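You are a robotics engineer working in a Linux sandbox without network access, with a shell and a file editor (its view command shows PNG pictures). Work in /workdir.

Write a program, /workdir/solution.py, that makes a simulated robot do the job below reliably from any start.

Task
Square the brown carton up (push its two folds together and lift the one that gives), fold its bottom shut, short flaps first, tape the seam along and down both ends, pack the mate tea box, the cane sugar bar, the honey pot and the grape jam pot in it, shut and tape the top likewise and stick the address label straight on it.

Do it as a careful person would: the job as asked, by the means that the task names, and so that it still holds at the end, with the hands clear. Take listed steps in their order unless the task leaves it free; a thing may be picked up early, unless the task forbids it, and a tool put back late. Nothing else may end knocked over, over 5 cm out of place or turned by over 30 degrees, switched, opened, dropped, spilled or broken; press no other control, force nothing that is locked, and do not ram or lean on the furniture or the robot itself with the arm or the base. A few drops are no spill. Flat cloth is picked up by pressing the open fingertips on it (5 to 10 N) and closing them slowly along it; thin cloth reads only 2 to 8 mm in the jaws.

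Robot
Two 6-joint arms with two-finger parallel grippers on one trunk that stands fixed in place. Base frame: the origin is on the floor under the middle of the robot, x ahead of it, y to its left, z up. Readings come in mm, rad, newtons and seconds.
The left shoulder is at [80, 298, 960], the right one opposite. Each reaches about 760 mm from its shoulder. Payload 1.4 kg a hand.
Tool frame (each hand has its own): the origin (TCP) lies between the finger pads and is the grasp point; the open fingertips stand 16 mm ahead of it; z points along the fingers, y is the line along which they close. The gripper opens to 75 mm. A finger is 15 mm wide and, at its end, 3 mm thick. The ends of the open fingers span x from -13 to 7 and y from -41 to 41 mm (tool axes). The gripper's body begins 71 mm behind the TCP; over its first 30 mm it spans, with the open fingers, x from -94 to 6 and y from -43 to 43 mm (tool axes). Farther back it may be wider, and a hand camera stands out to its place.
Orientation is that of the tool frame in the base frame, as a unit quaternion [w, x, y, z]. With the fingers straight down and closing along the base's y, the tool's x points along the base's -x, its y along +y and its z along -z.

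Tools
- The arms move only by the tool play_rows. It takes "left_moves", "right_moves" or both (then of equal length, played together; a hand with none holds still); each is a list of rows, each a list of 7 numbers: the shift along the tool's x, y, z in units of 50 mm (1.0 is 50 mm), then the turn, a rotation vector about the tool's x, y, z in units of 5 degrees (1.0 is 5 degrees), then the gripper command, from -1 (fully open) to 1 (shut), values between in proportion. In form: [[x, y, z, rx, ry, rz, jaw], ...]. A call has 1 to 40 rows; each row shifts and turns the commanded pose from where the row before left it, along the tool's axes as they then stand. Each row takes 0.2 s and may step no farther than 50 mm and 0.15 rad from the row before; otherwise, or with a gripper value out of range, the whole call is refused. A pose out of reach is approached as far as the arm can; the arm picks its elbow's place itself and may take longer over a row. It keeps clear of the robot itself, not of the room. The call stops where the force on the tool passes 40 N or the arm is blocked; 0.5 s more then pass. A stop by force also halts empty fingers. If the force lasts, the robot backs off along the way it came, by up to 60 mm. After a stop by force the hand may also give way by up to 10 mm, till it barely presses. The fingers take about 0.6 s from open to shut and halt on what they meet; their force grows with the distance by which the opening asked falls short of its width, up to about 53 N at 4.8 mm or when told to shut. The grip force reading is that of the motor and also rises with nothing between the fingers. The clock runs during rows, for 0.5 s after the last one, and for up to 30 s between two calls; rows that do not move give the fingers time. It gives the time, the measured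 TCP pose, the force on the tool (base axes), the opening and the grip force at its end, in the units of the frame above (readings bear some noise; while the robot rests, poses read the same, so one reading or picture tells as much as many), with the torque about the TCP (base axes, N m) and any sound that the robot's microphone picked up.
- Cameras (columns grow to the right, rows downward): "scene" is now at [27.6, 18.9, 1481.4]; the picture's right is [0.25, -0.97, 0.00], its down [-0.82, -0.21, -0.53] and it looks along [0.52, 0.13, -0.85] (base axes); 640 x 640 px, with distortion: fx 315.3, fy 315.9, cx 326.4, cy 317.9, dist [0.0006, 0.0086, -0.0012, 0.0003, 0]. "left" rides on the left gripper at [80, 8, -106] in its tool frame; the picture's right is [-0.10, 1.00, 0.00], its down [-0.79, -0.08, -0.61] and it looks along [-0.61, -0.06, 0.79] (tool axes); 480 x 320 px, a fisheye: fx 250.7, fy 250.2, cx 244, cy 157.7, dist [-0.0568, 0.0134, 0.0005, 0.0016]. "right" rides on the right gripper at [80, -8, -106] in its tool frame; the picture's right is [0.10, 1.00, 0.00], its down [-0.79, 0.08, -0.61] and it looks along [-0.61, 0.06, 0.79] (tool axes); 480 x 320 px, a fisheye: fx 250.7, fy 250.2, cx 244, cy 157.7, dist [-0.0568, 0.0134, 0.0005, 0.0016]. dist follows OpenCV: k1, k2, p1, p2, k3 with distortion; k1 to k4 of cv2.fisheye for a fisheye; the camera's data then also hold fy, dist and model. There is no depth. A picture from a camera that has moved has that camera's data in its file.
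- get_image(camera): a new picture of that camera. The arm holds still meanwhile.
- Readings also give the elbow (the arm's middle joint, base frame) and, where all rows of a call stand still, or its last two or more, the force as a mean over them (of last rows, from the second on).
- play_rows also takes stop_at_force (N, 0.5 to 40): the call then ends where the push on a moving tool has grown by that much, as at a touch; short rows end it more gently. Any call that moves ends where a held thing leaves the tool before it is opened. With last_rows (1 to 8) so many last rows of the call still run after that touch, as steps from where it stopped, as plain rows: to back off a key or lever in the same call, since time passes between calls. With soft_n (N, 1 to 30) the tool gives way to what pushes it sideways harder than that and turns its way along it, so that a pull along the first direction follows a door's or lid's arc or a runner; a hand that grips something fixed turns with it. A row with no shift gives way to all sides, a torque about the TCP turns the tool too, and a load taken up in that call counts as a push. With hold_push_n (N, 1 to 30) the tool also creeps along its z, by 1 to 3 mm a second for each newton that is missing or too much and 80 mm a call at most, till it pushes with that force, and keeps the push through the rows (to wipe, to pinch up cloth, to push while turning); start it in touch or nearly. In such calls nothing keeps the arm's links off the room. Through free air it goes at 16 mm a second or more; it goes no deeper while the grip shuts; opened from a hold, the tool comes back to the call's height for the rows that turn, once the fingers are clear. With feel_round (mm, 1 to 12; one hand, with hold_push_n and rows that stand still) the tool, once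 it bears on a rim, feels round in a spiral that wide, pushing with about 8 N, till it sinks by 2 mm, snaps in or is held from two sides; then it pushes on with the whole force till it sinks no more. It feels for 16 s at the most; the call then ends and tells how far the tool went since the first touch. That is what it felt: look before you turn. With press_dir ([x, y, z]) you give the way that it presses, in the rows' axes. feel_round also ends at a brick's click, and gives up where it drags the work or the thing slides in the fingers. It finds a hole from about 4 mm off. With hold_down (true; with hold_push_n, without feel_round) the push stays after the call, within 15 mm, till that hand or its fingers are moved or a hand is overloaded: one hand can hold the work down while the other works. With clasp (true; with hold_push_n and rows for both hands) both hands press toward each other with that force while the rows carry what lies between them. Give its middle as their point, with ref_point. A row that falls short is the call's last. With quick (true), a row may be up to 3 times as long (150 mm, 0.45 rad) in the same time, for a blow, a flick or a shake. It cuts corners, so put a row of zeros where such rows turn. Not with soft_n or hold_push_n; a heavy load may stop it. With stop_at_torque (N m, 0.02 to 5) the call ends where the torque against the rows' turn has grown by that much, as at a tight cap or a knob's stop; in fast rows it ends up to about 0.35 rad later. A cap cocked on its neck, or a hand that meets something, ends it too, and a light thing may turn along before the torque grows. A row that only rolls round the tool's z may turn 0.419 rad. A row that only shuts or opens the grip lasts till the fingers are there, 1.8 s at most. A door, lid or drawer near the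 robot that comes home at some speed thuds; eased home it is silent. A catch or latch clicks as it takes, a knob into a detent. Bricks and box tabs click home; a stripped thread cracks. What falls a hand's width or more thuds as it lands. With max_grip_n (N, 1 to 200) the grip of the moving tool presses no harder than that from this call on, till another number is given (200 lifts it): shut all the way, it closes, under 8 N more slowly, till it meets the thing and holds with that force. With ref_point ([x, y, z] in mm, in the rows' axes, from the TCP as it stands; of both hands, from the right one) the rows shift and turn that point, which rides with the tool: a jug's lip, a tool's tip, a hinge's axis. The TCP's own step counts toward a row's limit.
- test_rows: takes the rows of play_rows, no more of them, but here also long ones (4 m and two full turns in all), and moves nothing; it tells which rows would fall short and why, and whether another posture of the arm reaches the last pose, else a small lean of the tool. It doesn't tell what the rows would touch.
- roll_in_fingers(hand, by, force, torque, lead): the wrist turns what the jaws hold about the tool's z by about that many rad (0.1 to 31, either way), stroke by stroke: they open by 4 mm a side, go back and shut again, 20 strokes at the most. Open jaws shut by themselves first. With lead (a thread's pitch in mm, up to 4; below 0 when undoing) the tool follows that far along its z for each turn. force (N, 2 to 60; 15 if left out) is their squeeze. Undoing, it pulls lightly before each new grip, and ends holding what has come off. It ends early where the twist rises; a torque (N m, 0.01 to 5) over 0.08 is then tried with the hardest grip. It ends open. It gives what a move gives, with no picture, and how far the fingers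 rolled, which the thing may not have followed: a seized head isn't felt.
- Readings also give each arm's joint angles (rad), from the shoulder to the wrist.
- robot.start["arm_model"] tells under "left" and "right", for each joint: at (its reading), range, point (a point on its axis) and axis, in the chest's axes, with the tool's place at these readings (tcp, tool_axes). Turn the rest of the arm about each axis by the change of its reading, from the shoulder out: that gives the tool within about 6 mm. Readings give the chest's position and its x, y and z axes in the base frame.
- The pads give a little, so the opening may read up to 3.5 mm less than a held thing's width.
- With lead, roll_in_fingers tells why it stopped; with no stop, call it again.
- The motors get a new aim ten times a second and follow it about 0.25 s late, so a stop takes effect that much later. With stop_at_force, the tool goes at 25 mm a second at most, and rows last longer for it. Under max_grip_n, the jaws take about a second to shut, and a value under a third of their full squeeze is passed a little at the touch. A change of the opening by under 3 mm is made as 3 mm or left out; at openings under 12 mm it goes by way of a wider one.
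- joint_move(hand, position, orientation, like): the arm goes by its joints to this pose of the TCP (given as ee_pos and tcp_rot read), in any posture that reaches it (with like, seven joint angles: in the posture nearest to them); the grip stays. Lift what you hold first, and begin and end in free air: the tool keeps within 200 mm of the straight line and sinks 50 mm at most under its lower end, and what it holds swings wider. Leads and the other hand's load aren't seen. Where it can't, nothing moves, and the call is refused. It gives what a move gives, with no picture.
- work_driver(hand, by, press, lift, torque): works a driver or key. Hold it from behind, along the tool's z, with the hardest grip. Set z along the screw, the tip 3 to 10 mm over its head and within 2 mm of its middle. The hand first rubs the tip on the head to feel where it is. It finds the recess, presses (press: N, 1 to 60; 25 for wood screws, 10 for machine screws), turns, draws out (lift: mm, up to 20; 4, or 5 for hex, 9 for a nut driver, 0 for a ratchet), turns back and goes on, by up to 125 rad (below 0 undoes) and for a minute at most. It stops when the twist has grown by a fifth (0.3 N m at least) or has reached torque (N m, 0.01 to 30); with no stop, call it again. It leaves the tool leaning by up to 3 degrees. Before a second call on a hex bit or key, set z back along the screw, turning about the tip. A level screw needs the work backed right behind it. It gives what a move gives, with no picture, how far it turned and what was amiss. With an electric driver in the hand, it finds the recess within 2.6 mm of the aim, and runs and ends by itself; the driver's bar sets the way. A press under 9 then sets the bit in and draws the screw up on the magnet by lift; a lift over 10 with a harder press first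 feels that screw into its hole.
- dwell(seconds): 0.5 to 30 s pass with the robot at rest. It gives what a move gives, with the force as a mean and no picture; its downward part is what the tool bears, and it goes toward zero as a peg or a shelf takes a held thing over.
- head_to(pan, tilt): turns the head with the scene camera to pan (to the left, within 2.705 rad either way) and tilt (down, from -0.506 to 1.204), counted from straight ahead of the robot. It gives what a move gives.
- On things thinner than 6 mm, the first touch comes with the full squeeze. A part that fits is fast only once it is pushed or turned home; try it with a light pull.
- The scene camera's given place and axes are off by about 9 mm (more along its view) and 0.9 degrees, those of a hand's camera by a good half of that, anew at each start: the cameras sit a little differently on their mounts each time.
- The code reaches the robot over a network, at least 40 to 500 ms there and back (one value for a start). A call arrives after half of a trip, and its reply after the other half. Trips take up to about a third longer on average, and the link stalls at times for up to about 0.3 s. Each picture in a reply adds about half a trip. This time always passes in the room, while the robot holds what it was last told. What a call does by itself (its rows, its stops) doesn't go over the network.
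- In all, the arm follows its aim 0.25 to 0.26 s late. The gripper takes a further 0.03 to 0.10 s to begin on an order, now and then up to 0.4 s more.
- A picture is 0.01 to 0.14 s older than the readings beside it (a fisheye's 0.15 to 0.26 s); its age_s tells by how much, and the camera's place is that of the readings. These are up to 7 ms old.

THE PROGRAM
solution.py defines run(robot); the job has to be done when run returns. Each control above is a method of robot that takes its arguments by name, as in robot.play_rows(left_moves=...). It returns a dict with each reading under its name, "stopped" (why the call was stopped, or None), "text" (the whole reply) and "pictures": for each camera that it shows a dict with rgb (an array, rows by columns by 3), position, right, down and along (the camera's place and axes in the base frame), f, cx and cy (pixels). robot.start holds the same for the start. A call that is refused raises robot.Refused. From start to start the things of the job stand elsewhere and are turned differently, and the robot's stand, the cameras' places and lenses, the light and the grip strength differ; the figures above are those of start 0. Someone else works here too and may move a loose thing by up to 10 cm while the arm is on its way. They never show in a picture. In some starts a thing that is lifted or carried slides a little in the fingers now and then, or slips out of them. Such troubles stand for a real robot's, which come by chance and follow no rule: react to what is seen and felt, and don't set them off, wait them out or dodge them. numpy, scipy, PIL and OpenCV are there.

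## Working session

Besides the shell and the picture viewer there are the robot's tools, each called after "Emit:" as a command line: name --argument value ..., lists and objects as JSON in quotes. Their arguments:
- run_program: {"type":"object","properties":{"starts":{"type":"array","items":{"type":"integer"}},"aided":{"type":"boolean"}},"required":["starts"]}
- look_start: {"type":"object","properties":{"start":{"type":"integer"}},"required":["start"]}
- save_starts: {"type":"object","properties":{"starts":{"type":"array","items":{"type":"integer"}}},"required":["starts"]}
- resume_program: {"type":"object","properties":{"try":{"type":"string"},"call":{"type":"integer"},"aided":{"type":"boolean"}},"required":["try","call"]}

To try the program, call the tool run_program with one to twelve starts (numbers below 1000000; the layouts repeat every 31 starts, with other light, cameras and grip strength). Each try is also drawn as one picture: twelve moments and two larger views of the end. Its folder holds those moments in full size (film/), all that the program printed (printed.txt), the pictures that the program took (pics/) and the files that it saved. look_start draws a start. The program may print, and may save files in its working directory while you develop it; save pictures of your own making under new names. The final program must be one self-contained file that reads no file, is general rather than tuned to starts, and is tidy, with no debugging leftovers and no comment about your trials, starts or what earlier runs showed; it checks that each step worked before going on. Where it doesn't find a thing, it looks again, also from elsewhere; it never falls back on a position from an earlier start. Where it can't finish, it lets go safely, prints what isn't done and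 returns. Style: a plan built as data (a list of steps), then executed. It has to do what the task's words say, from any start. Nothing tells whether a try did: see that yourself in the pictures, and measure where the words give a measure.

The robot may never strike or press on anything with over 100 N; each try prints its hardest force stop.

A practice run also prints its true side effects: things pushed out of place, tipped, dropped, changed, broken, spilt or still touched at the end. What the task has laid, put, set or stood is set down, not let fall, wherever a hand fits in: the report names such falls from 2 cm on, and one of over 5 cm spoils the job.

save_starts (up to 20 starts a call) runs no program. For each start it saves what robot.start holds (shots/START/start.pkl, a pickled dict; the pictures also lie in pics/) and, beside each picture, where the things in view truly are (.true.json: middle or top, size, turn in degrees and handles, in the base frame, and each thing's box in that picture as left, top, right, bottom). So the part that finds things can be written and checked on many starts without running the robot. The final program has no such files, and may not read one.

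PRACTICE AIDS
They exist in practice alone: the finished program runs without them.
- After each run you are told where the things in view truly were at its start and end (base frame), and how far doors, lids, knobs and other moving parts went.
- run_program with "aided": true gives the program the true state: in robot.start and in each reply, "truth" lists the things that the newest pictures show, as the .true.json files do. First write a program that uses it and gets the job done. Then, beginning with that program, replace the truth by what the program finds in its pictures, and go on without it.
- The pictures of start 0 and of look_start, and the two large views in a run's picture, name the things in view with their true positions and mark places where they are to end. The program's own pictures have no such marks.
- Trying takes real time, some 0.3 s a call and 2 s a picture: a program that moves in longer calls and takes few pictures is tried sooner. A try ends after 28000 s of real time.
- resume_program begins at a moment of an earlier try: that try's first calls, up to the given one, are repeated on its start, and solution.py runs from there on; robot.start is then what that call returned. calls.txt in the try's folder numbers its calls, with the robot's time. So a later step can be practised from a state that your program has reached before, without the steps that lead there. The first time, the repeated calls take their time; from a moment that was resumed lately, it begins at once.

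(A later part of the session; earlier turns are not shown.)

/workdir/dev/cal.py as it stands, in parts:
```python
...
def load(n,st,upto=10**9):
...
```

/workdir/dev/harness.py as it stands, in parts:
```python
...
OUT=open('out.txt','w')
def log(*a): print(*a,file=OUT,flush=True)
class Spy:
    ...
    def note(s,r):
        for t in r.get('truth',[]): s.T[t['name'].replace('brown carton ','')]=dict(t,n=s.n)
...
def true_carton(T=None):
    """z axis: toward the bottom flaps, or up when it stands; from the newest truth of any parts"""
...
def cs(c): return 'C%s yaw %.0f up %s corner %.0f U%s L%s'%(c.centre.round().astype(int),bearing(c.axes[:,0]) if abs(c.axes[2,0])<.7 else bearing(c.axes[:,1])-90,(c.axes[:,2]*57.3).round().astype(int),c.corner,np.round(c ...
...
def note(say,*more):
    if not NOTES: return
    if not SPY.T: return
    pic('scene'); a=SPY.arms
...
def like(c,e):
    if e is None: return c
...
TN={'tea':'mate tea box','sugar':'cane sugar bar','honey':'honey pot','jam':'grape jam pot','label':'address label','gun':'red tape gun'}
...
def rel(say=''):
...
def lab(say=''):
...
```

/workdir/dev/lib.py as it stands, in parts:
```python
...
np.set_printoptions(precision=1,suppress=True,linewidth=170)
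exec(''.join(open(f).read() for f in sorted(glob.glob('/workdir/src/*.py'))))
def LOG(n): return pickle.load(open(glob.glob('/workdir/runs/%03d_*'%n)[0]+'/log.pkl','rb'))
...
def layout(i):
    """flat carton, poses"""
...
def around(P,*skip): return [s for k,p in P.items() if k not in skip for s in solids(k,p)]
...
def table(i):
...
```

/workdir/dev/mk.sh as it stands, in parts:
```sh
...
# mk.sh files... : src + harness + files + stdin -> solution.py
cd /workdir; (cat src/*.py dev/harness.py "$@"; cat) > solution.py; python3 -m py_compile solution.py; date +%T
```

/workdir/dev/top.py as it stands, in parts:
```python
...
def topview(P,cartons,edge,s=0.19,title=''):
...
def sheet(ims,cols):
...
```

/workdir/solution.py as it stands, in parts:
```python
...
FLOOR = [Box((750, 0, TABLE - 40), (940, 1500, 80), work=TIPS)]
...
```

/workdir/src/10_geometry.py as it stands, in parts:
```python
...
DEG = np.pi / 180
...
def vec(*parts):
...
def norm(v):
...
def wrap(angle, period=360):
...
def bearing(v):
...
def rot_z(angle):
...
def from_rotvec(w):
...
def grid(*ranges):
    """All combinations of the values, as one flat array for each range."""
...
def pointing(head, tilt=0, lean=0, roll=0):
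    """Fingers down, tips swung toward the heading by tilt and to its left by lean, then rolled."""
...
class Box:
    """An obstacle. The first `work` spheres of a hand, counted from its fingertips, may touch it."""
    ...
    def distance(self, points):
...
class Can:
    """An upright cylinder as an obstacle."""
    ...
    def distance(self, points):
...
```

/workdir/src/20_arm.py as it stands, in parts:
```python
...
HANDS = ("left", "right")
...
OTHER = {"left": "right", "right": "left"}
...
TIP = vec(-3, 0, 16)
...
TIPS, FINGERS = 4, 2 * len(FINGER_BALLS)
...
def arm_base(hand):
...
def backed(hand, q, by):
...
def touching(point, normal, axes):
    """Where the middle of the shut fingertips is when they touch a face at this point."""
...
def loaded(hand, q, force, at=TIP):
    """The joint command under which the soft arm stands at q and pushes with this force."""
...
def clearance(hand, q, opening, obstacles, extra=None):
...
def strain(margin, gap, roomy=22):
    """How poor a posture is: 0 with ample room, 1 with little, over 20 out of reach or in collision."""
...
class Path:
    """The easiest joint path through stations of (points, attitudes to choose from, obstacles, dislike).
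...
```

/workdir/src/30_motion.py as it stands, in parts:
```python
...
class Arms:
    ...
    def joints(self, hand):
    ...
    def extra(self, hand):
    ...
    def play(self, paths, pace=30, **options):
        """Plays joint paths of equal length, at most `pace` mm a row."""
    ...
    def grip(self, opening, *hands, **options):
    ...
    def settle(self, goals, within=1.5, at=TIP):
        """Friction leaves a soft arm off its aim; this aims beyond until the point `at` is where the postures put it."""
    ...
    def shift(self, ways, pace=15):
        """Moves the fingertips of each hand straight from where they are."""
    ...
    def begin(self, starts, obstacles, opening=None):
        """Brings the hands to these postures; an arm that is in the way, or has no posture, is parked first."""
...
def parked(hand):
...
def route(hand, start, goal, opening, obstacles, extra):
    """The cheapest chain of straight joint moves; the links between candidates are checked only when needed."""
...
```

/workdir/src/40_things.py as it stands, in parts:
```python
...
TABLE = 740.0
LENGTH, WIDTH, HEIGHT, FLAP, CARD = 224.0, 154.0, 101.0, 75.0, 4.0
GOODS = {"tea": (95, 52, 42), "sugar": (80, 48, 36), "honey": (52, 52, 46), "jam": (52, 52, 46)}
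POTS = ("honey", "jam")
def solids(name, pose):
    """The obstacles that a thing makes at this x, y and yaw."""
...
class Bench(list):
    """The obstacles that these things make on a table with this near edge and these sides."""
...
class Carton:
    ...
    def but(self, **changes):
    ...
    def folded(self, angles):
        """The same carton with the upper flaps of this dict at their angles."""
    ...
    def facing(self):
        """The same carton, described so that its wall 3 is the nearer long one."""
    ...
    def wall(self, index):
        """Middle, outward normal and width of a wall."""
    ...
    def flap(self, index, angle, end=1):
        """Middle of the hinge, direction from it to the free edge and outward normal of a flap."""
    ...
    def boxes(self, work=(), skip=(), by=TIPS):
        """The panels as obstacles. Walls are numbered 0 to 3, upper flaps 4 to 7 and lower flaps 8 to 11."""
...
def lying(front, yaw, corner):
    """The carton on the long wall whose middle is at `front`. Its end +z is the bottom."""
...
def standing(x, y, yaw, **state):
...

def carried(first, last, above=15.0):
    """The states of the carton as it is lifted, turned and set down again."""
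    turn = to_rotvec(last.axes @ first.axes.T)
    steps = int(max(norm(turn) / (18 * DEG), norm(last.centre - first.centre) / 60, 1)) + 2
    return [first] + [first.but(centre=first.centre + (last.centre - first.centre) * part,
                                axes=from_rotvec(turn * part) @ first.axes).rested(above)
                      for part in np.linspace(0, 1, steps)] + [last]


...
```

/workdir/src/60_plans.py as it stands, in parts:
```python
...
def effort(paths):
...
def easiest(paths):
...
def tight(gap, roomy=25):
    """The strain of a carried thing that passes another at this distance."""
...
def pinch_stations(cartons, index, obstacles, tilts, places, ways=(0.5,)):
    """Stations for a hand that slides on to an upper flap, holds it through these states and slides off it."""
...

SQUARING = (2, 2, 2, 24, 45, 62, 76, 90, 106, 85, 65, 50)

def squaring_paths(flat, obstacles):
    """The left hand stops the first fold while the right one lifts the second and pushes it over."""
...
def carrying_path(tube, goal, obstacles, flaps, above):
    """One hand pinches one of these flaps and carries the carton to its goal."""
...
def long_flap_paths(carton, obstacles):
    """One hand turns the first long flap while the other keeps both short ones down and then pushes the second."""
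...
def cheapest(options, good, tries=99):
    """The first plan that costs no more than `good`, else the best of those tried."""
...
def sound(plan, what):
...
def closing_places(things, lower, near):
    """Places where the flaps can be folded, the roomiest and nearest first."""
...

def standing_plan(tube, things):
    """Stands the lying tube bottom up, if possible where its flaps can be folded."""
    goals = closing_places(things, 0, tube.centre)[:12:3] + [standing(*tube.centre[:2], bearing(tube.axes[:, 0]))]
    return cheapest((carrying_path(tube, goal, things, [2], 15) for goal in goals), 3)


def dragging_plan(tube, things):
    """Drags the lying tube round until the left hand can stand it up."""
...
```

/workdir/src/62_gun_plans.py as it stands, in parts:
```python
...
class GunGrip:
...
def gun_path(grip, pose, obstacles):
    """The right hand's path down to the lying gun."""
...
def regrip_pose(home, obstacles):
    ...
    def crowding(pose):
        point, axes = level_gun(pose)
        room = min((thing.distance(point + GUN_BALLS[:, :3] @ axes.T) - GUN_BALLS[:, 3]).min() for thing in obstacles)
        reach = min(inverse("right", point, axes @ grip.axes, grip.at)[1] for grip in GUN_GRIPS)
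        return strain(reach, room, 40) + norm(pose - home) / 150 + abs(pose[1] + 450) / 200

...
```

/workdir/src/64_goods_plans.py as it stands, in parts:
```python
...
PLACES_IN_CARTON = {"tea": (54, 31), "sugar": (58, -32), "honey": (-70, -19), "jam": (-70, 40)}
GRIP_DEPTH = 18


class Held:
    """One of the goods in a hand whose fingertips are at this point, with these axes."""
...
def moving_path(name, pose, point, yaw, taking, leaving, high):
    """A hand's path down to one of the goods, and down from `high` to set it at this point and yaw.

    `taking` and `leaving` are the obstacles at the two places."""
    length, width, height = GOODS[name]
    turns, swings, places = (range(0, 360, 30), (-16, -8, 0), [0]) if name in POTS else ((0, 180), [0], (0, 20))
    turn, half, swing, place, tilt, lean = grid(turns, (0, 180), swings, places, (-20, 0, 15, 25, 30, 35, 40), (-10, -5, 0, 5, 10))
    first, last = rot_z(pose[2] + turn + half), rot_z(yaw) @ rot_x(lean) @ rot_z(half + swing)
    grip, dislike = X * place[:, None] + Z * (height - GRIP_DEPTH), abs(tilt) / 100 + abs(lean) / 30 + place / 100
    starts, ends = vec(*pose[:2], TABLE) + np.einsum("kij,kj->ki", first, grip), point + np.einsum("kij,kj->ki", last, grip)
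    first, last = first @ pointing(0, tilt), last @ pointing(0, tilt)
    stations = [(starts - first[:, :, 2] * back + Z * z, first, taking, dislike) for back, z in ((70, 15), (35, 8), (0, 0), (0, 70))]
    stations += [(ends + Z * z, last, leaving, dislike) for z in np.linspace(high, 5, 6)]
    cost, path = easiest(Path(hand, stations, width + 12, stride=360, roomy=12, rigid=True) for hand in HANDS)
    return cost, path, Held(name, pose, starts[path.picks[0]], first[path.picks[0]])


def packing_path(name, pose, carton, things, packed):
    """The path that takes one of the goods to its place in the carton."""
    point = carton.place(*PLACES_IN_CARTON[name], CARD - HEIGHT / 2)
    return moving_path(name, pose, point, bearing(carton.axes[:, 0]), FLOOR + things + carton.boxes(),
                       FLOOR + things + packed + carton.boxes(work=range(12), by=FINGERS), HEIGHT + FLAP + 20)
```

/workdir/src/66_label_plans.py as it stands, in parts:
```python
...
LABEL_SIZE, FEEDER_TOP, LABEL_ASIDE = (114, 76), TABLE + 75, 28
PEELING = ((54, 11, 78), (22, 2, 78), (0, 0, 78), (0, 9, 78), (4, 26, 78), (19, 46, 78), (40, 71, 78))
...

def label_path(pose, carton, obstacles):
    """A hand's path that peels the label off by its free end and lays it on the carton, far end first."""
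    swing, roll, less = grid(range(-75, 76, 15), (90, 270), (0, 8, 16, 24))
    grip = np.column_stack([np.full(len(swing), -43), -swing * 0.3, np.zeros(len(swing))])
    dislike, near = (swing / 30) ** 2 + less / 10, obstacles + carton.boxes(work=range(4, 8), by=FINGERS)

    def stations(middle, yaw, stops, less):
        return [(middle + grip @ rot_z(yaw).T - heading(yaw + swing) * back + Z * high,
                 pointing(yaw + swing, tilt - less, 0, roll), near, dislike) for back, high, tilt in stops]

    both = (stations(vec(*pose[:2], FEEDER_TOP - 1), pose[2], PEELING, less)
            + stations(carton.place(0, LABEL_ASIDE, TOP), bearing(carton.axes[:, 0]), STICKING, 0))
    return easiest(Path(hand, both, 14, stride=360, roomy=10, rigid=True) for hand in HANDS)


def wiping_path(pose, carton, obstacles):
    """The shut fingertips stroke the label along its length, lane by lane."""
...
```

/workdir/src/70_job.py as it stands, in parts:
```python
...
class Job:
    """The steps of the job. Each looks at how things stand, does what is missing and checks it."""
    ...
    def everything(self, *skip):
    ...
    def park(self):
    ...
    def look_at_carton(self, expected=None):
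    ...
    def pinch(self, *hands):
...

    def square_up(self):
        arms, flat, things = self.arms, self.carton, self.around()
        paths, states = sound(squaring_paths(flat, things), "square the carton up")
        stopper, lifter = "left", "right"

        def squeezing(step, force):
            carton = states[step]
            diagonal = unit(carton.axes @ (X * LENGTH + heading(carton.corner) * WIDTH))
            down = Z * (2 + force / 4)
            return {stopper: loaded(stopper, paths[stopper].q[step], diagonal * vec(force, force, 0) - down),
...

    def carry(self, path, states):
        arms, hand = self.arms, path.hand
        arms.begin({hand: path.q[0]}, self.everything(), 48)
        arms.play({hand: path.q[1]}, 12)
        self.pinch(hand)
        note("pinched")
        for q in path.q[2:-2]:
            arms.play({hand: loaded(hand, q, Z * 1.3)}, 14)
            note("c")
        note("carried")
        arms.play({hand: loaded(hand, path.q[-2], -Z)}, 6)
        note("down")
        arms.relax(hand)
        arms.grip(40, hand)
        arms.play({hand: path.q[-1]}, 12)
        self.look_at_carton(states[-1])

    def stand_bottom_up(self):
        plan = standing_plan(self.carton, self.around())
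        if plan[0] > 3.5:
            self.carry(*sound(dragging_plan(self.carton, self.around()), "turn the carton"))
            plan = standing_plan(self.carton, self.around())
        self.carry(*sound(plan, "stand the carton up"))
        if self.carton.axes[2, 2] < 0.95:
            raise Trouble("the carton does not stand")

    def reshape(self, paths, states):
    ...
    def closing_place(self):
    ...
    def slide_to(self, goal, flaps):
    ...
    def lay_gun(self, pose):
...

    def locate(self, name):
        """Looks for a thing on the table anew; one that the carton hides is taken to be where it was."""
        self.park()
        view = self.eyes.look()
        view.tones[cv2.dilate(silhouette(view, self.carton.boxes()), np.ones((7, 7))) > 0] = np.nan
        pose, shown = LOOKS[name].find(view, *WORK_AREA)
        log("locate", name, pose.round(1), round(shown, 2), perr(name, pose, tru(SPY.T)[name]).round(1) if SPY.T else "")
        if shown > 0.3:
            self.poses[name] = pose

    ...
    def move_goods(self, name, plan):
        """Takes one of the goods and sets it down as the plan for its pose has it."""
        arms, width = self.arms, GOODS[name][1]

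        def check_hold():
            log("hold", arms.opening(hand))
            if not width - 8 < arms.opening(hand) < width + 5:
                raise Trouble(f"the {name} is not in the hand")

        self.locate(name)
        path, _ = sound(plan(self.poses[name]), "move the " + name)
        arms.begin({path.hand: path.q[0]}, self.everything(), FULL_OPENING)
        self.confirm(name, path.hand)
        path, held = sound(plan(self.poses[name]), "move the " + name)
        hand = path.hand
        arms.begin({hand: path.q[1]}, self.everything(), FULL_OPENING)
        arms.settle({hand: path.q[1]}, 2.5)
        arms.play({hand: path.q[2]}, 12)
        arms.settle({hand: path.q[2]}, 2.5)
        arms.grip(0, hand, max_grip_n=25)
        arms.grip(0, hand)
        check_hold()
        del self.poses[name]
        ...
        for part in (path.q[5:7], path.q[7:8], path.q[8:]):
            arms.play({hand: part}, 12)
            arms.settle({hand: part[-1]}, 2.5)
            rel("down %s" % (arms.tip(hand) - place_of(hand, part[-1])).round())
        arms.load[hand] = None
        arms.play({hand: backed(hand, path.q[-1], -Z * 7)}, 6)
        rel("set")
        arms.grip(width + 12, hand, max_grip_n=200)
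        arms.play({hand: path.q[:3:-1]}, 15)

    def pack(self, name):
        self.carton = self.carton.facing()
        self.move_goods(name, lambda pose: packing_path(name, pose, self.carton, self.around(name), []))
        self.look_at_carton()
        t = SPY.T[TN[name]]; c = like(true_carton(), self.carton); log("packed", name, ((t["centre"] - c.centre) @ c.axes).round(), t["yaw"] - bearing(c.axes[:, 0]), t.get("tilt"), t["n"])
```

```bash
cd /workdir; cat >> src/64_goods_plans.py <<'EOF'


def working_room(flat):
    """The room that the carton and the hands at it need, first as it lies flat and then as it stands."""
    axes = rot_z(bearing(flat.axes[:, 0]))
    return [Box(flat.centre, (410, 290, 200), axes), Box(flat.centre, (600, 120, 200), axes), Box((520, -10, TABLE), (500, 480, 200))]


def parking_plan(name, pose, things, reserved, carton):
    """Takes one of the goods to a spot outside the reserved room, from which it can be packed in this carton."""
    spots = np.column_stack(grid(np.arange(things.near + 55, 680, 25), np.arange(things.right + 60, things.left - 60, 25), [TABLE]))
    room = np.min([thing.distance(spots + Z * 20) for thing in things + reserved], axis=0) - GOODS[name][0] / 2
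    dislike = strain(90, room, 45) + norm(spots[:, :2] - pose[:2]) / 250 + abs(spots[:, 0] - 480) / 400

    def plan(index, turn):
        spot = spots[index]
        yaw = bearing(spot - arm_base(HANDS[int(spot[1] < 0)])) + turn
        cost, *rest = moving_path(name, pose, spot, yaw, FLOOR + things, FLOOR + things, 70)
        return (cost + dislike[index] + (cost < 20 and packing_path(name, vec(*spot[:2], yaw), carton, things)[0] / 2), *rest)

    return cheapest((plan(index, turn) for index in dislike.argsort() for turn in ([0] if name in POTS else (0, -45, 45))), 4, 12)
EOF
python3 - <<'EOF'
def sub(f,a,b,n=1):
    s=open('/workdir/src/'+f).read(); assert s.count(a)>=1,(f,a); open('/workdir/src/'+f,'w').write(s.replace(a,b) if n==0 else s.replace(a,b,n))
sub('64_goods_plans.py','def packing_path(name, pose, carton, things, packed):','def packing_path(name, pose, carton, things):')
sub('64_goods_plans.py','FLOOR + things + packed + carton','FLOOR + things + carton')
sub('64_goods_plans.py','''    return cost, path, Held(name, pose, starts[path.picks[0]], first[path.picks[0]])''','''    pick = path.picks[0]
    return cost, path, Held(name, pose, starts[pick], first[pick]), vec(*point[:2], yaw)''')
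sub('62_gun_plans.py','abs(pose[1] + 450) / 200','abs(pose[1] + 500) / 60')
sub('70_job.py','path, _ = sound(plan(self.poses[name]), "move','path, *_ = sound(plan(self.poses[name]), "move')
sub('70_job.py','path, held = sound(plan','path, held, pose = sound(plan')
sub('70_job.py','''        arms.play({hand: path.q[:3:-1]}, 15)
''','''        arms.play({hand: path.q[:3:-1]}, 15)
        return pose

    def clear_away(self):
        """Moves the goods that are in the way of the work, or that could not be packed from where they stand."""
        reserved = working_room(self.carton)
        place = closing_places(self.around(*GOODS), 90, vec(460, -10, 0))[0]

        def badly_placed(name):
            middle = vec(*self.poses[name][:2], TABLE)
            return (min(box.distance(middle) for box in reserved) < GOODS[name][0] / 2 - 10
                    or packing_path(name, self.poses[name], place, self.around(name))[0] > 6)

        for name in [*GOODS] * 2:
            def plan(pose):
                return parking_plan(name, pose, Bench(self.around(name), self.carton.boxes()), reserved, place)

            if badly_placed(name) and plan(self.poses[name])[0] <= 20:
                self.poses[name] = self.move_goods(name, plan)
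''')
sub('70_job.py','self.around(name), []))','self.around(name)))')
sub('70_job.py','''Bench(self.around(name), self.carton.boxes())''','self.around(name)')
sub('70_job.py','''    def locate(self, name):''','''    def put_gun_aside(self):
        self.lay_gun(self.gun_ready)

    def put_gun_back(self):
        self.take_gun(CARRYING_GRIP)
        self.lay_gun(self.gun_home)

    def ready_for_flaps(self):
        if long_flap_paths(self.carton, FLOOR + self.around())[0] + self.around().crowding(self.carton, 25, 60) > 5:
            self.slide_to(self.closing_place(), [2, 3])

    def stick_label(self):
        arms, shut = self.arms, self.carton
        self.locate("label")
        pose = self.poses["label"]
        path, = sound(label_path(pose, shut, FLOOR + self.around("label") + solids("label", pose)[:1]), "stick the label on")
        hand, (peeling, sticking) = path.hand, np.split(path.q, [len(PEELING)])
        arms.begin({hand: peeling[0]}, self.everything(), 24)
        for q in peeling[1:3]:
            arms.play({hand: q}, 10)
            arms.settle({hand: q})
        arms.grip(0, hand)
        arms.play({hand: peeling[3:]}, 8)
        arms.load[hand] = HeldLabel()
        arms.travel(hand, sticking[0], self.everything(), pace=25)
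        arms.load[hand] = None
        for q in sticking[1:6]:
            arms.play({hand: q}, 8)
            arms.settle({hand: q})
            lab()
        arms.grip(10, hand)
        arms.play({hand: sticking[6:]}, 6)

    def smooth_label(self):
        arms = self.arms
        self.park()
        lab()
        pose = vec(*self.carton.place(0, LABEL_ASIDE)[:2], bearing(self.carton.axes[:, 0]))
        path, = sound(wiping_path(pose, self.carton, FLOOR + self.around()), "smooth the label down")
        hand = path.hand
        arms.begin({hand: path.q[0]}, self.everything(), 0)
        for above, first, last, off in path.q.reshape(-1, 4, 6):
            arms.play({hand: [above, first]}, 10)
            arms.play({hand: [loaded(hand, q, -Z * 3) for q in (first, last)]}, 10)
            rel("wiped")
            arms.play({hand: off}, 10)
        arms.shift({hand: Z * 40})
        self.park()
        lab()

    def locate(self, name):''')
sub('66_label_plans.py','''def label_path(''','''class HeldLabel:
    """The room that the label takes as it droops from the fingertips."""

    weight, centre = 0.0, TIP
    balls = np.array([(x, 0, z, 30) for x in (-15, 15) for z in (50, 90)], float)


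def label_path(''')
EOF
cat > src/80_plan.py <<'EOF'
PLAN = ['survey', 'turn_gun', 'clear_away', 'square_up', 'stand_bottom_up', 'true_up', 'fold_short_flaps', 'fold_long_flaps', 'turn_for_taping', 'ready_gun', 'tape', 'put_gun_aside',
        'turn_over', 'ready_for_flaps', 'pack tea', 'pack sugar', 'pack honey', 'pack jam', 'fold_short_flaps', 'fold_long_flaps', 'turn_for_taping', 'ready_gun', 'tape', 'put_gun_aside', 'put_gun_back', 'stick_label', 'smooth_label']
EOF
cat > dev/dry.py <<'EOF'
import lib
from lib import *
import sys,traceback
from multiprocessing import Pool
from top import topview,sheet
G=vars(lib); OUT=[]; W={'w':2.5}
for n in ('note','rel','log','lab'): G[n]=lambda *a,**k:None
class SPY: n=0; T=None
G['SPY']=SPY; G['loaded']=lambda hand,q,*a,**k:q
_sound=sound
def snd(plan,what): OUT.append('%s:%.0f'%(''.join(w[:4] for w in what.split() if w!='the')[:9],plan[0])); return _sound(plan,what)
G['sound']=snd
class DA(Arms):
    def __init__(s):
        s.aim={h:parked(h) for h in HANDS}; s.asked=dict.fromkeys(HANDS,75); s.load=dict.fromkeys(HANDS); s.adrift=dict.fromkeys(HANDS,False); s.reply={'stopped':None,'heard':'rip snap'}; s.n=0; s.worst=99
    def call(s,*a,**k): s.n+=1; return s.reply
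    def read(s,h): return s.aim[h]
    def opening(s,h): return s.asked[h] or W['w']
    def travel(s,hand,goal,obs,opening=None,pace=45):
        q0=s.joints(hand); o=obs+[s.balls(OTHER[hand])]; w=max(s.opening(hand),s.asked[hand] if opening is None else opening)
        r=np.vstack([q0,route(hand,q0,goal,w,o,s.extra(hand))]); g=clearance(hand,np.linspace(r[:-1],r[1:],12).reshape(-1,6),w,o,s.extra(hand)); e=clearance(hand,r[[0,-1]],w,o,s.extra(hand))
        if g.min()<min(3,e.min()-3) or e.min()<-3: OUT.append('ROUTE(%s %.0f %.0f %.0f)'%(hand[0],e[0],g.min(),e[1]))
        if opening is not None: s.asked[hand]=opening
        s.play({hand:r[1:]},pace)
class DE:
    def carton(s,e): return e
class DJ(Job):
    def locate(s,n): s.park()
    def confirm(s,*a): pass
    def take_gun(s,g):
        W['w']=22; p=gun_path(g,s.poses['gun'],s.everything('gun')); OUT.append('gun:%.0f'%effort([p])); Job.take_gun(s,g); W['w']=2.5
    def move_goods(s,n,p): W['w']=GOODS[n][1]; r=Job.move_goods(s,n,p); W['w']=2.5; return r
    def square_up(s):
        paths,states=snd(squaring_paths(s.carton,s.around()),'square'); s.arms.begin({h:p.q[0] for h,p in paths.items()},s.everything(),0); s.carton=states[-1]
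    def pack(s,name):
        s.carton=s.carton.facing(); s.move_goods(name,lambda pose:packing_path(name,pose,s.carton,s.around(name)))
def f(i):
    OUT.clear(); j=DJ(DA(),DE()); j.carton,j.poses=layout(i); j.table=table(i); t=time.time(); cs=[j.carton]; P=None
    try:
        for n in PLAN[1:STOP]:
            n,*a=n.split(); getattr(j,n)(*a)
            if n in('clear_away',): P=dict(j.poses)
            if n in('true_up','turn_over'): cs.append(j.carton)
    except Trouble as e: OUT.append('FAIL '+n+' '+str(e))
    except Exception: OUT.append(traceback.format_exc()[-400:])
    o=[x for x in OUT if VERB or not (x.split(':')[-1].isdigit() and int(x.split(':')[-1])<6)]
    return '%2d n%d t%.0f '%(i,j.arms.n,time.time()-t)+' '.join(o),topview(P or j.poses,cs,j.table[0],title=str(i))
import os
STOP=int(os.environ.get('STOP',99)); VERB=os.environ.get('V')
if __name__=='__main__':
    ims=[]
    with Pool(2) as p:
        for o,im in p.imap(f,[int(a) for a in sys.argv[1:]] or range(31)): print(o,flush=True); ims.append(im)
    sheet(ims,5)
EOF
cd dev; export OMP_NUM_THREADS=1; time V=1 python3 dry.py 9 0
```

```text
 9 n227 t47 turntapeg:1 gun:0 movetea:2 movetea:2 movehone:2 movehone:2 movejam:2 movejam:2 squa:1 turncart:2 stancartu:2 foldflap:1 truecartu:5 foldshorf:4 foldlongf:1 tapecart:4 slidcart:1 gun:0 tapeseam:4 turncarto:2 setcarton:0 movetea:43 FAIL pack there is no room or reach to move the tea
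 0 n40 t17 turntapeg:1 gun:0 movehone:2 movehone:2 movejam:1 movejam:1 squa:1 turncart:42 FAIL stand_bottom_up there is no room or reach to turn the carton
real	0m48.930s
user	1m4.613s
sys	0m0.638s
```

```bash
cd /workdir/dev; export OMP_NUM_THREADS=1; time STOP=5 python3 dry.py | cut -c1-200
```

```text
 0 n40 t16 turncart:42 FAIL stand_bottom_up there is no room or reach to turn the carton
 1 n40 t11 turncart:41 FAIL stand_bottom_up there is no room or reach to turn the carton
 2 n66 t24 turncart:20 stancartu:28 FAIL stand_bottom_up there is no room or reach to stand the carton up
 3 n38 t9 squa:42 FAIL square_up there is no room or reach to square
 4 n38 t20 squa:76 FAIL square_up there is no room or reach to square
 5 n26 t5 turncart:41 FAIL stand_bottom_up there is no room or reach to turn the carton
 6 n54 t10 turncart:41 FAIL stand_bottom_up there is no room or reach to turn the carton
 7 n40 t13 turncart:41 FAIL stand_bottom_up there is no room or reach to turn the carton
 8 n40 t8 turncart:41 FAIL stand_bottom_up there is no room or reach to turn the carton
 9 n81 t13 
10 n40 t35 turncart:16 stancartu:28 FAIL stand_bottom_up there is no room or reach to stand the carton up
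11 n54 t30 turncart:25 FAIL stand_bottom_up there is no room or reach to turn the carton
12 n81 t34 turncart:6
13 n38 t10 squa:1514 FAIL square_up there is no room or reach to square
14 n81 t21 turncart:6
15 n54 t15 turncart:41 FAIL stand_bottom_up there is no room or reach to turn the carton
16 n54 t28 turncart:7
17 n81 t23 
18 n40 t16 turncart:42 FAIL stand_bottom_up there is no room or reach to turn the carton
19 n82 t12 
20 n68 t30 
21 n40 t7 turncart:41 FAIL stand_bottom_up there is no room or reach to turn the carton
22 n52 t6 squa:40 FAIL square_up there is no room or reach to square
23 n54 t9 turncart:38 FAIL stand_bottom_up there is no room or reach to turn the carton
24 n40 t8 turncart:29 FAIL stand_bottom_up there is no room or reach to turn the carton
25 n82 t25 
26 n54 t9 turncart:42 FAIL stand_bottom_up there is no room or reach to turn the carton
27 n54 t8 turncart:39 FAIL stand_bottom_up there is no room or reach to turn the carton
28 n67 t11 
29 n40 t13 turncart:41 FAIL stand_bottom_up there is no room or reach to turn the carton
30 n40 t6 turncart:41 FAIL stand_bottom_up there is no room or reach to turn the carton
real	4m3.457s
user	7m54.012s
sys	0m0.322s
```

View /workdir/v/a.png

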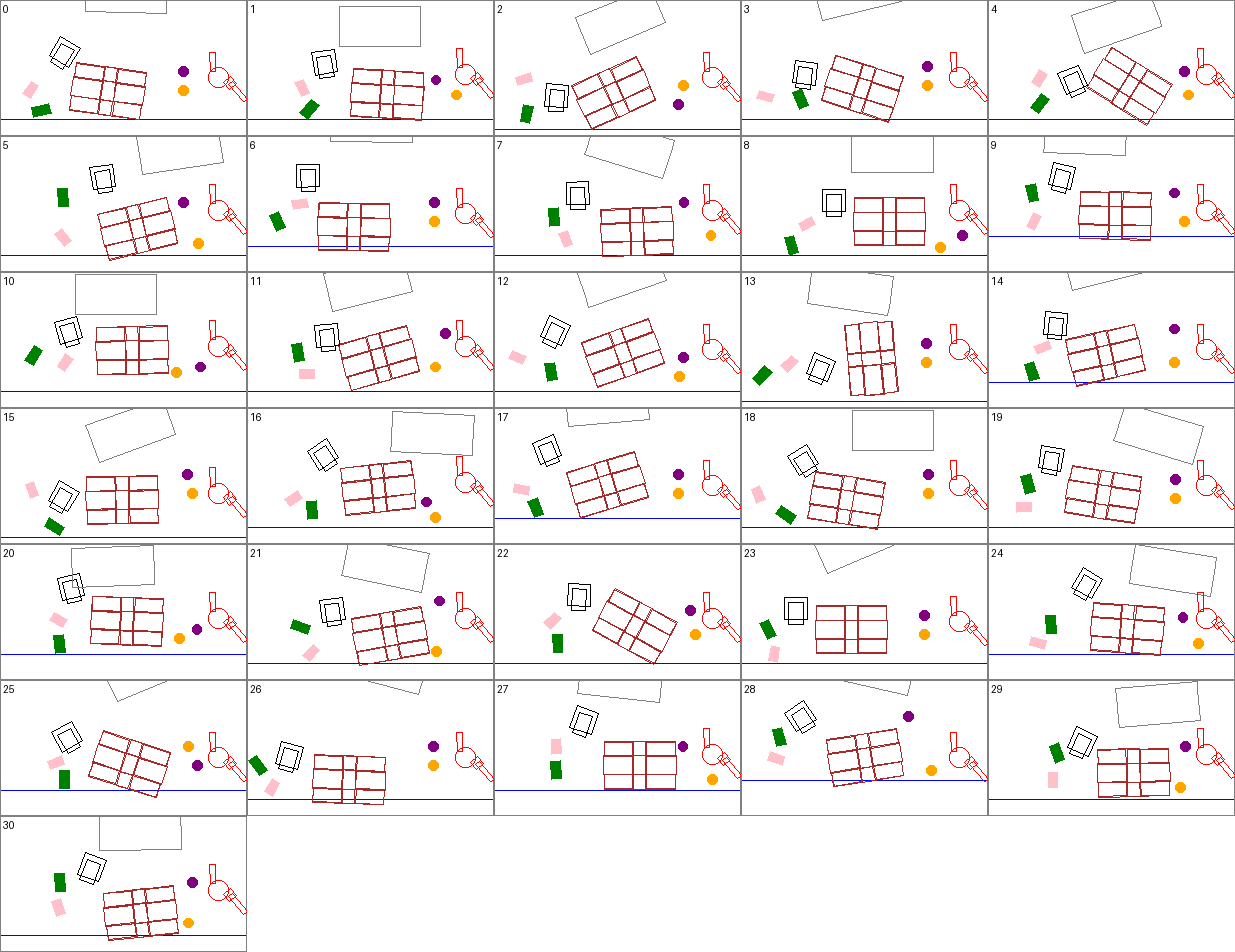

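```bash
cd /workdir/dev; cat > t9.py <<'EOF'
from lib import *
from multiprocessing import Pool
B=[Box((2000,0,0),(1,1,1))]
def f(a):
    x,y,yaw=a; t=lying(vec(0,0,0),yaw,50); t=t.but(centre=vec(x,y,t.centre[2]))
    r=[carrying_path(t,g,B,[2],15) for g in (standing(460,-10,-68),standing(x,y,yaw),standing(460,-10,yaw))]
    c,p,_=min(r,key=lambda r:r[0]); return ('%2d%s'%(c,p.hand[0])) if c<20 else ' . '
if __name__=='__main__':
  with Pool(2) as p:
    ys=(80,0,-80,-160); yaws=(-50,-65,-80,-90,-100,-115,-130)
    print('     '+' | '.join(('yaw %d'%w).ljust(15) for w in yaws))
    for x in (600,560,520,480,440):
        print(x,' | '.join(' '.join(p.map(f,[(x,y,w) for y in ys])) for w in yaws),flush=True)
EOF
OMP_NUM_THREADS=1 python3 t9.py; python3 - <<'EOF'
from lib import *
for i in range(31):
    f,P=layout(i); t=lying(f.wall(3)[0],bearing(f.axes[:,0]),50); print(i,t.centre[:2].round().astype(int),round(bearing(f.axes[:,0])),end='; ')
EOF
```

```text
     yaw -50         | yaw -65         | yaw -80         | yaw -90         | yaw -100        | yaw -115        | yaw -130       
600  0l  0l  0l  1l |  .   0l  0l  0l |  .   .   0l  0l |  .   .   .   0l |  .   .   .   0l |  3r  .   1l  0l |  0r  2r  1l  0l
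560  1l  0l  0l  1l |  .   2l  0l  0l |  .   .   2l  0l |  .   .   .   0l |  .   .   .   .  |  .   .   .   1l |  .   .   1l  0l
520  .   .   3l  .  |  .   .   .   .  |  .   .   .   3l |  .   .   .   .  |  .   .   .   .  |  .   .   .   .  |  .   .   .   1l
480  .   .   .   .  |  .   .   .   .  |  .   .   .   .  |  .   .   .   .  |  .   .   .   .  |  .   .   .   .  |  .   .   .   4l
440  .   .   .   .  |  .   .   .   .  |  .   .   .   .  |  .   .   .   .  |  .   .   .   .  |  .   .   .   .  |  .   .   .   . 
0 [453 108] -98; 1 [435 -61] -93; 2 [429  44] -66; 3 [472  37] -108; 4 [492 -72] -122; 5 [435 -48] -76; 6 [452 115] -91; 7 [424 -76] -88; 8 [ 480 -104] -90; 9 [511   7] -91; 10 [517 -19] -89; 11 [469 -18] -74; 12 [495  -3] -70; 13 [446 -38] 5; 14 [485  59] -77; 15 [445  33] -89; 16 [505 -14] -84; 17 [517  79] -73; 18 [448 122] -99; 19 [478  70] -99; 20 [525   9] -92; 21 [439 -77] -80; 22 [509 -66] -119; 23 [480  96] -90; 24 [485 -55] -94; 25 [495  -6] -108; 26 [406 140] -92; 27 [482 -89] -90; 28 [516  23] -81; 29 [441 -89] -89; 30 [415 -64] -84; 
```

```bash
cd /workdir/dev; cat > t9.py <<'EOF'
from lib import *
from multiprocessing import Pool
B=[]
def f(a):
    x,y,yaw=a; t=lying(vec(0,0,0),yaw,2); t=t.but(centre=vec(x,y,t.centre[2]))
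    c,p,_=squaring_paths(t,B); return '%2d '%c if c<20 else ' '+'lr'[int(p['right'].strain>p['left'].strain)]+' '
if __name__=='__main__':
  with Pool(2) as p:
    ys=(80,0,-80,-160); yaws=(-20,-35,-50,-65,-90,-105,-120)
    print('     '+' | '.join(('yaw %d'%w).ljust(15) for w in yaws))
    for x in (540,490,440):
        print(x,' | '.join(' '.join(p.map(f,[(x,y,w) for y in ys])) for w in yaws),flush=True)
  for i in (3,4,22,13):
    flat,P=layout(i); P={k:v for k,v in P.items() if k in('label','leaflet')}; c,p,_=squaring_paths(flat,around(P)); print(i,flat.centre.round(),c,p['left'].strain,p['right'].strain)
EOF
OMP_NUM_THREADS=1 python3 t9.py
```

```text
     yaw -20         | yaw -35         | yaw -50         | yaw -65         | yaw -90         | yaw -105        | yaw -120       
540  r   r   r   r  |  r   r   r   r  |  1   1   1   2  |  1   1   1   1  |  0   0   0   0  |  2   2   2   2  |  5   5   5   5 
490  r   r   r   r  |  r   3   r   5  |  1   1   1   1  |  0   0   0   1  |  0   0   0   0  |  1   1   0   1  |  2   2   2   2 
440  r   r   r   r  |  5   4   4   4  |  1   1   1   1  |  0   0   0   0  |  0   0   0   0  |  0   0   0   0  |  2   1   1   1 
3 [464.  11. 745.] 42.088500305107566 29.456417022471367 0.0
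4 [477. -95. 745.] 75.6529456305093 38.77778666000855 0.0
22 [496. -90. 745.] 39.868882003782446 29.872421243122837 0.0
13 [474. -36. 745.] 1513.8722670217833 2.7917568167517706 1068.8958501455415
```

```bash
cd /workdir; python3 - <<'EOF'
def sub(f,a,b,n=1):
    s=open('/workdir/src/'+f).read(); assert s.count(a)>=1,(f,a); open('/workdir/src/'+f,'w').write(s.replace(a,b) if n==0 else s.replace(a,b,n))
s=open('src/60_plans.py').read()
s=s[:s.index('def standing_plan(')]+'''def standing_path(tube, goal, obstacles, slope):
    """One hand scoops the lying tube's upper flap up till it lines up with the fingers, pinches it and stands the tube up."""
    def edge(carton):
        hinge, along, _ = carton.flap(2, 0)
        return hinge + along * FLAP

    lifted = pitched(tube, slope)
    states = carried(lifted, goal.but(corner=tube.corner))
    stations = pinch_stations(states, 2, FLOOR + obstacles, range(-70, 71, 10), range(-60, 61, 30))
    scoop = []
    for (point, axes, _, dislike), part, above in zip(stations[:1] + stations[1:2] * 3, (0, 0, 0, 0.4), (14, 14, 26, 26)):
        now = pitched(tube, slope * part)
        scoop.append((point + edge(now) - edge(lifted) + lifted.axes[:, 1] * above, axes,
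                      FLOOR + obstacles + now.boxes(skip=[6]), dislike))
    cost, path = easiest(Path(hand, scoop + stations[1:], 56, rigid=True, roomy=14) for hand in HANDS)
    return cost + slope / 20 + tight(min(carton.room(obstacles) for carton in states[2:]) + 3), path, states


def standing_plan(tube, things):
    """Stands the lying tube bottom up, if possible where its flaps can be folded."""
    goals = closing_places(things, 0, tube.centre)[:8:4]
    goals += [goals[0].but(axes=rot_z(bearing(tube.axes[:, 0])))]
    return cheapest((standing_path(tube, goal, things, slope) for goal in goals for slope in (20, 30, 40)), 3.5)
'''
open('src/60_plans.py','w').write(s)
sub('40_things.py','''def carried(''','''def pitched(tube, angle):
    """The lying tube with its bottom end lifted by this angle."""
    hinge, along, _ = tube.flap(3, 0, -1)
    edge, turn = hinge + along * FLAP, from_rotvec(np.cross(tube.axes[:, 2], Z) * angle * DEG)
    return tube.but(centre=edge + turn @ (tube.centre - edge), axes=turn @ tube.axes)


def carried(''')
sub('70_job.py','''    def carry(self, path, states):
        arms, hand = self.arms, path.hand
        arms.begin({hand: path.q[0]}, self.everything(), 48)
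        arms.play({hand: path.q[1]}, 12)
        self.pinch(hand)
        note("pinched")
        for q in path.q[2:-2]:''','''    def carry(self, path, states):
        """Follows a path that ends with one posture for each state of the carton and one for leaving it."""
        arms, hand = self.arms, path.hand
        arms.begin({hand: path.q[0]}, self.everything(), max(48, path.opening))
        arms.play({hand: path.q[1:-len(states)]}, 10)
        note("on")
        self.pinch(hand)
        note("pinched")
        for q in path.q[-len(states):-2]:''')
sub('70_job.py','''        plan = standing_plan(self.carton, self.around())
        if plan[0] > 3.5:
            self.carry(*sound(dragging_plan(self.carton, self.around()), "turn the carton"))
            plan = standing_plan(self.carton, self.around())
        self.carry(*sound(plan, "stand the carton up"))''','''        self.carry(*sound(standing_plan(self.carton, self.around()), "stand the carton up"))''')
EOF
cd dev; cat > t9.py <<'EOF'
from lib import *
from multiprocessing import Pool
def f(i):
    flat,P=layout(i); P={k:v for k,v in P.items() if k in('label','leaflet')}; B=Bench(P,*table(i)); t=time.time()
    tube=lying(flat.wall(3)[0],bearing(flat.axes[:,0]),50); c,p,st=standing_plan(tube,B)
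    tl,ro,pl=[g[p.picks[0]] for g in grid(range(-70,71,10),(0,180),range(-60,61,30))]
    return '%d:%.0f%s s%.0f t%d/%d y%.0f'%(i,c,p.hand[0],np.arcsin(st[0].axes[2,2])/DEG,tl,pl,bearing(st[-1].axes[:,0]))
with Pool(2) as p: print('; '.join(p.map(f,range(31))))
EOF
time OMP_NUM_THREADS=1 python3 t9.py
```

```text
0:3l s30 t60/-60 y-64; 1:2l s30 t50/0 y-64; 2:3l s20 t50/0 y-64; 3:2l s20 t60/0 y-64; 4:1l s20 t60/0 y-72; 5:2l s30 t50/0 y-64; 6:3l s40 t50/0 y-64; 7:2l s30 t50/0 y-64; 8:1l s20 t50/0 y-64; 9:2l s20 t50/0 y-64; 10:1l s20 t50/0 y-64; 11:1l s20 t50/0 y-64; 12:1l s20 t50/0 y-64; 13:1r s20 t40/0 y5; 14:2l s30 t50/0 y-64; 15:2l s30 t50/0 y-64; 16:1l s20 t50/0 y-64; 17:1l s20 t50/0 y-64; 18:3l s30 t60/-30 y-64; 19:3l s20 t60/-60 y-64; 20:1l s20 t50/0 y-64; 21:2l s30 t50/0 y-64; 22:1l s20 t50/0 y-64; 23:3l s30 t50/0 y-64; 24:1l s20 t50/0 y-64; 25:2l s20 t50/0 y-64; 26:3r s40 t-50/0 y-92; 27:1l s20 t50/0 y-64; 28:1l s20 t50/0 y-64; 29:2l s30 t50/0 y-64; 30:2l s30 t50/0 y-64
real	0m8.669s
user	0m14.922s
sys	0m0.260s
```

```bash
cd /workdir; python3 - <<'EOF'
def sub(f,a,b,n=1):
    s=open('/workdir/src/'+f).read(); assert s.count(a)>=1,(f,a); open('/workdir/src/'+f,'w').write(s.replace(a,b) if n==0 else s.replace(a,b,n))
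sub('40_things.py','''def pitched(''','''def nudged(flat, spot, inward):
    """The states of the flat carton after each 20 mm that a fingertip pushes its edge at this spot."""
    states = [flat]
    for _ in range(6):
        now = states[-1]
        push = now.axes @ inward
        lever = np.cross(now.axes @ spot, push)[2] / GYRATION
        step = 20 / (1 + lever ** 2)
        states.append(now.but(centre=now.centre + push * step, axes=rot_z(lever * step / GYRATION / DEG) @ now.axes))
    return states


def pitched(''')
sub('40_things.py','''GOODS = {''','''GYRATION = 130.0
GOODS = {''')
sub('60_plans.py','''SQUARING = (''','''def nudging_path(states, spot, inward, obstacles):
    """The shut fingertips come down beside the flat carton and push its edge through these states."""
    tilt, lean, roll = grid(range(-15, 46, 15), range(-45, 46, 15), range(0, 360, 90))
    stations = []
    for carton, gap, high in [(states[0], 12, 80), (states[0], 12, 0), *[(state, 0, 0) for state in states], (states[-1], 12, 40)]:
        push = carton.axes @ inward
        axes, point = pointing(bearing(push), tilt, lean, roll), vec(*carton.place(*spot)[:2], TABLE + 2 + high) - push * gap
        stations.append((touching(point, -push, axes), axes, FLOOR + obstacles + carton.boxes(work=range(12), by=FINGERS),
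                         abs(tilt - 10) / 40 + abs(lean) / 60))
    return *easiest(Path(hand, stations, rigid=True, roomy=12) for hand in HANDS), states


def nudging_plan(flat, things):
    """The push that brings the flat carton nearest to a place with room for the hands at both folds."""
    def poorness(carton):
        beside = carton.place(np.outer((-1, 1), (205, 240, 290)), vec(20, 60, 110))
        room = min((thing.distance(beside) - vec(20, 40, 55)).min() for thing in things)
        return (np.maximum(0, 1 - room / 30) ** 2 * 3 + things.crowding(carton, 25, 90)
                + (wrap(bearing(carton.axes[:, 0]) + 82) / 25) ** 2 + (norm(carton.centre[:2] - vec(480, -20)) / 120) ** 2)

    pushes = [(vec(x, 0, 126 * side), -Z * side) for x in (-160, -120, -80, 0, 80, 120, 160) for side in (1, -1)]
    pushes += [(vec(186 * side, 0, z), -X * side) for z in (-100, -35, 0, 35, 100) for side in (1, -1)]
    options, least = [], min(10, flat.room(things) - 2)
    for spot, inward in pushes:
        states = nudged(flat, spot, inward)
        for count, state in enumerate(states[1:], 2):
            if state.room(things) < least:
                break
            options.append((poorness(state), states[:count], spot, inward))
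    options.sort(key=lambda option: option[0])
    return cheapest((nudging_path(*option[1:], things) for option in options), 5, 40)


SQUARING = (''')
sub('70_job.py','''    def square_up(self):
''','''    def shift_flat(self):
        """Pushes the flat carton about until both hands can get at its folds."""
        arms = self.arms
        for _ in range(6):
            if squaring_paths(self.carton, self.around())[0] < 5:
                break
            path, states = sound(nudging_plan(self.carton, self.around()), "shift the flat carton")
            hand = path.hand
            arms.begin({hand: path.q[0]}, self.everything(), 0)
            arms.play({hand: backed(hand, path.q[1], Z * 12)}, 12)
            arms.settle({hand: backed(hand, path.q[1], Z * 12)}, 2.5)
            arms.play({hand: [loaded(hand, backed(hand, q, -Z * 5), -Z * 2) for q in path.q[1:-1]]}, 10)
            note("nudged", cs(states[-1]))
            arms.play({hand: path.q[-1]}, 12)
            self.look_at_carton(states[-1])

    def square_up(self):
''')
sub('80_plan.py',"'square_up'","'shift_flat', 'square_up'")
sub('70_job.py','''        self.move_goods(name, lambda pose: packing_path(name, pose, self.carton, self.around(name)))
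''','''        self.locate(name)
        if packing_path(name, self.poses[name], self.carton, self.around(name))[0] > 8:
            reserved = working_room(self.carton)[2:]
            self.poses[name] = self.move_goods(name, lambda pose: parking_plan(name, pose, self.around(name), reserved, self.carton))
        self.move_goods(name, lambda pose: packing_path(name, pose, self.carton, self.around(name)))
''')
EOF
cd dev; python3 - <<'EOF'
s=open('dry.py').read()
s=s.replace("for n in ('note','rel','log','lab')","for n in ('note','rel','log','lab','cs')")
a=s.index('    def pack(s'); b=s.index('def f(i)')
s=s[:a]+s[b:]
s=s.replace("if n in('true_up','turn_over')","if n in('shift_flat','true_up','turn_over')")
open('dry.py','w').write(s)
s=open('../src/70_job.py').read()
a=s.index('        t = SPY.T[TN[name]]'); s=s[:a]+'        packed(name)\n'
open('../src/70_job.py','w').write(s)
open('harness.py','a').write('''def packed(name):
    if not SPY.T: return
    t = SPY.T[TN[name]]; c = like(true_carton(), JOB.carton); log("packed", name, ((t["centre"] - c.centre) @ c.axes).round(), round(wrap(t["yaw"] - bearing(c.axes[:, 0]),180)), t.get("tilt"), t["n"])
''')
EOF
sed -i "s/'lab','cs')/'lab','cs','packed')/" dry.py; export OMP_NUM_THREADS=1; time V=1 STOP=5 python3 dry.py 3 4 13 22 | cut -c1-250
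```

```text
 3 n46 t11 turntapeg:1 gun:0 movehone:2 movehone:2 movejam:2 movejam:2 shifflatc:0 squa:1
 4 n69 t29 turntapeg:1 gun:0 movehone:1 movehone:1 movejam:1 movejam:1 shifflatc:1 shifflatc:0 shifflatc:0 shifflatc:1 shifflatc:0 shifflatc:1 squa:58 FAIL square_up there is no room or reach to square
13 n56 t10 turntapeg:1 gun:0 movehone:1 movehone:1 movejam:1 movejam:1 shifflatc:1 shifflatc:2 shifflatc:2 squa:4
22 n59 t9 turntapeg:1 gun:0 movetea:1 movetea:1 movehone:2 movehone:2 movejam:1 movejam:1 shifflatc:3 squa:1
real	0m31.960s
user	0m59.981s
sys	0m0.358s
```

View /workdir/v/a.png

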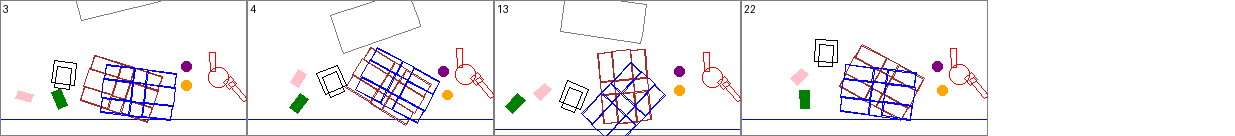

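```bash
cd /workdir; python3 - <<'EOF'
def sub(f,a,b,n=1):
    s=open('/workdir/src/'+f).read(); assert s.count(a)>=1,(f,a); open('/workdir/src/'+f,'w').write(s.replace(a,b) if n==0 else s.replace(a,b,n))
sub('70_job.py','''        reserved = working_room(self.carton)
''','''        reserved = [WORKING_ROOM] + squaring_room(self.carton, self.around(*GOODS))
''')
sub('70_job.py','''            reserved = working_room(self.carton)[2:]
''','')
sub('70_job.py','self.around(name), reserved, self.carton))','self.around(name), [WORKING_ROOM], self.carton))')
s=open('src/64_goods_plans.py').read()
a=s.index('def working_room'); b=s.index('def parking_plan')
s=s[:a]+'''def squaring_room(flat, fixtures):
    """The room that the flat carton and the hands at its folds need, and more if it has to be shifted first."""
    axes = rot_z(bearing(flat.axes[:, 0]))
    if squaring_paths(flat, fixtures)[0] > 5:
        return [Can(flat.centre, 270, 200)]
    return [Box(flat.centre, (410, 290, 200), axes), Box(flat.centre, (600, 120, 200), axes)]


'''+s[b:]
s=s.replace('GRIP_DEPTH = 18\n','GRIP_DEPTH = 18\nWORKING_ROOM = Box((520, -10, TABLE), (500, 480, 200))\n')
open('src/64_goods_plans.py','w').write(s)
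EOF
cd dev; export OMP_NUM_THREADS=1; timeout 570 python3 dry.py 4 0 1 2 3 5 6 7 8 9 10 11 12 13 | cut -c1-250
```

```text
 4 n217 t59 movetea:56 FAIL pack there is no room or reach to move the tea
 0 n162 t31 turncarto:174 FAIL turn_over there is no room or reach to turn the carton over
 1 n385 t46 
 2 n399 t59 ROUTE(l -4 -4 49)
 3 n168 t44 turncarto:174 FAIL turn_over there is no room or reach to turn the carton over
 5 n371 t50 
 6 n176 t42 turncarto:174 FAIL turn_over there is no room or reach to turn the carton over
 7 n385 t54 
 8 n200 t43 movetea:21 FAIL pack there is no room or reach to move the tea
 9 n215 t36 movetea:22 FAIL pack there is no room or reach to move the tea
10 n149 t35 turncarto:174 FAIL turn_over there is no room or reach to turn the carton over
11 n399 t42 
12 n176 t33 turncarto:174 FAIL turn_over there is no room or reach to turn the carton over
13 n173 t30 turncarto:37 FAIL turn_over there is no room or reach to turn the carton over
```

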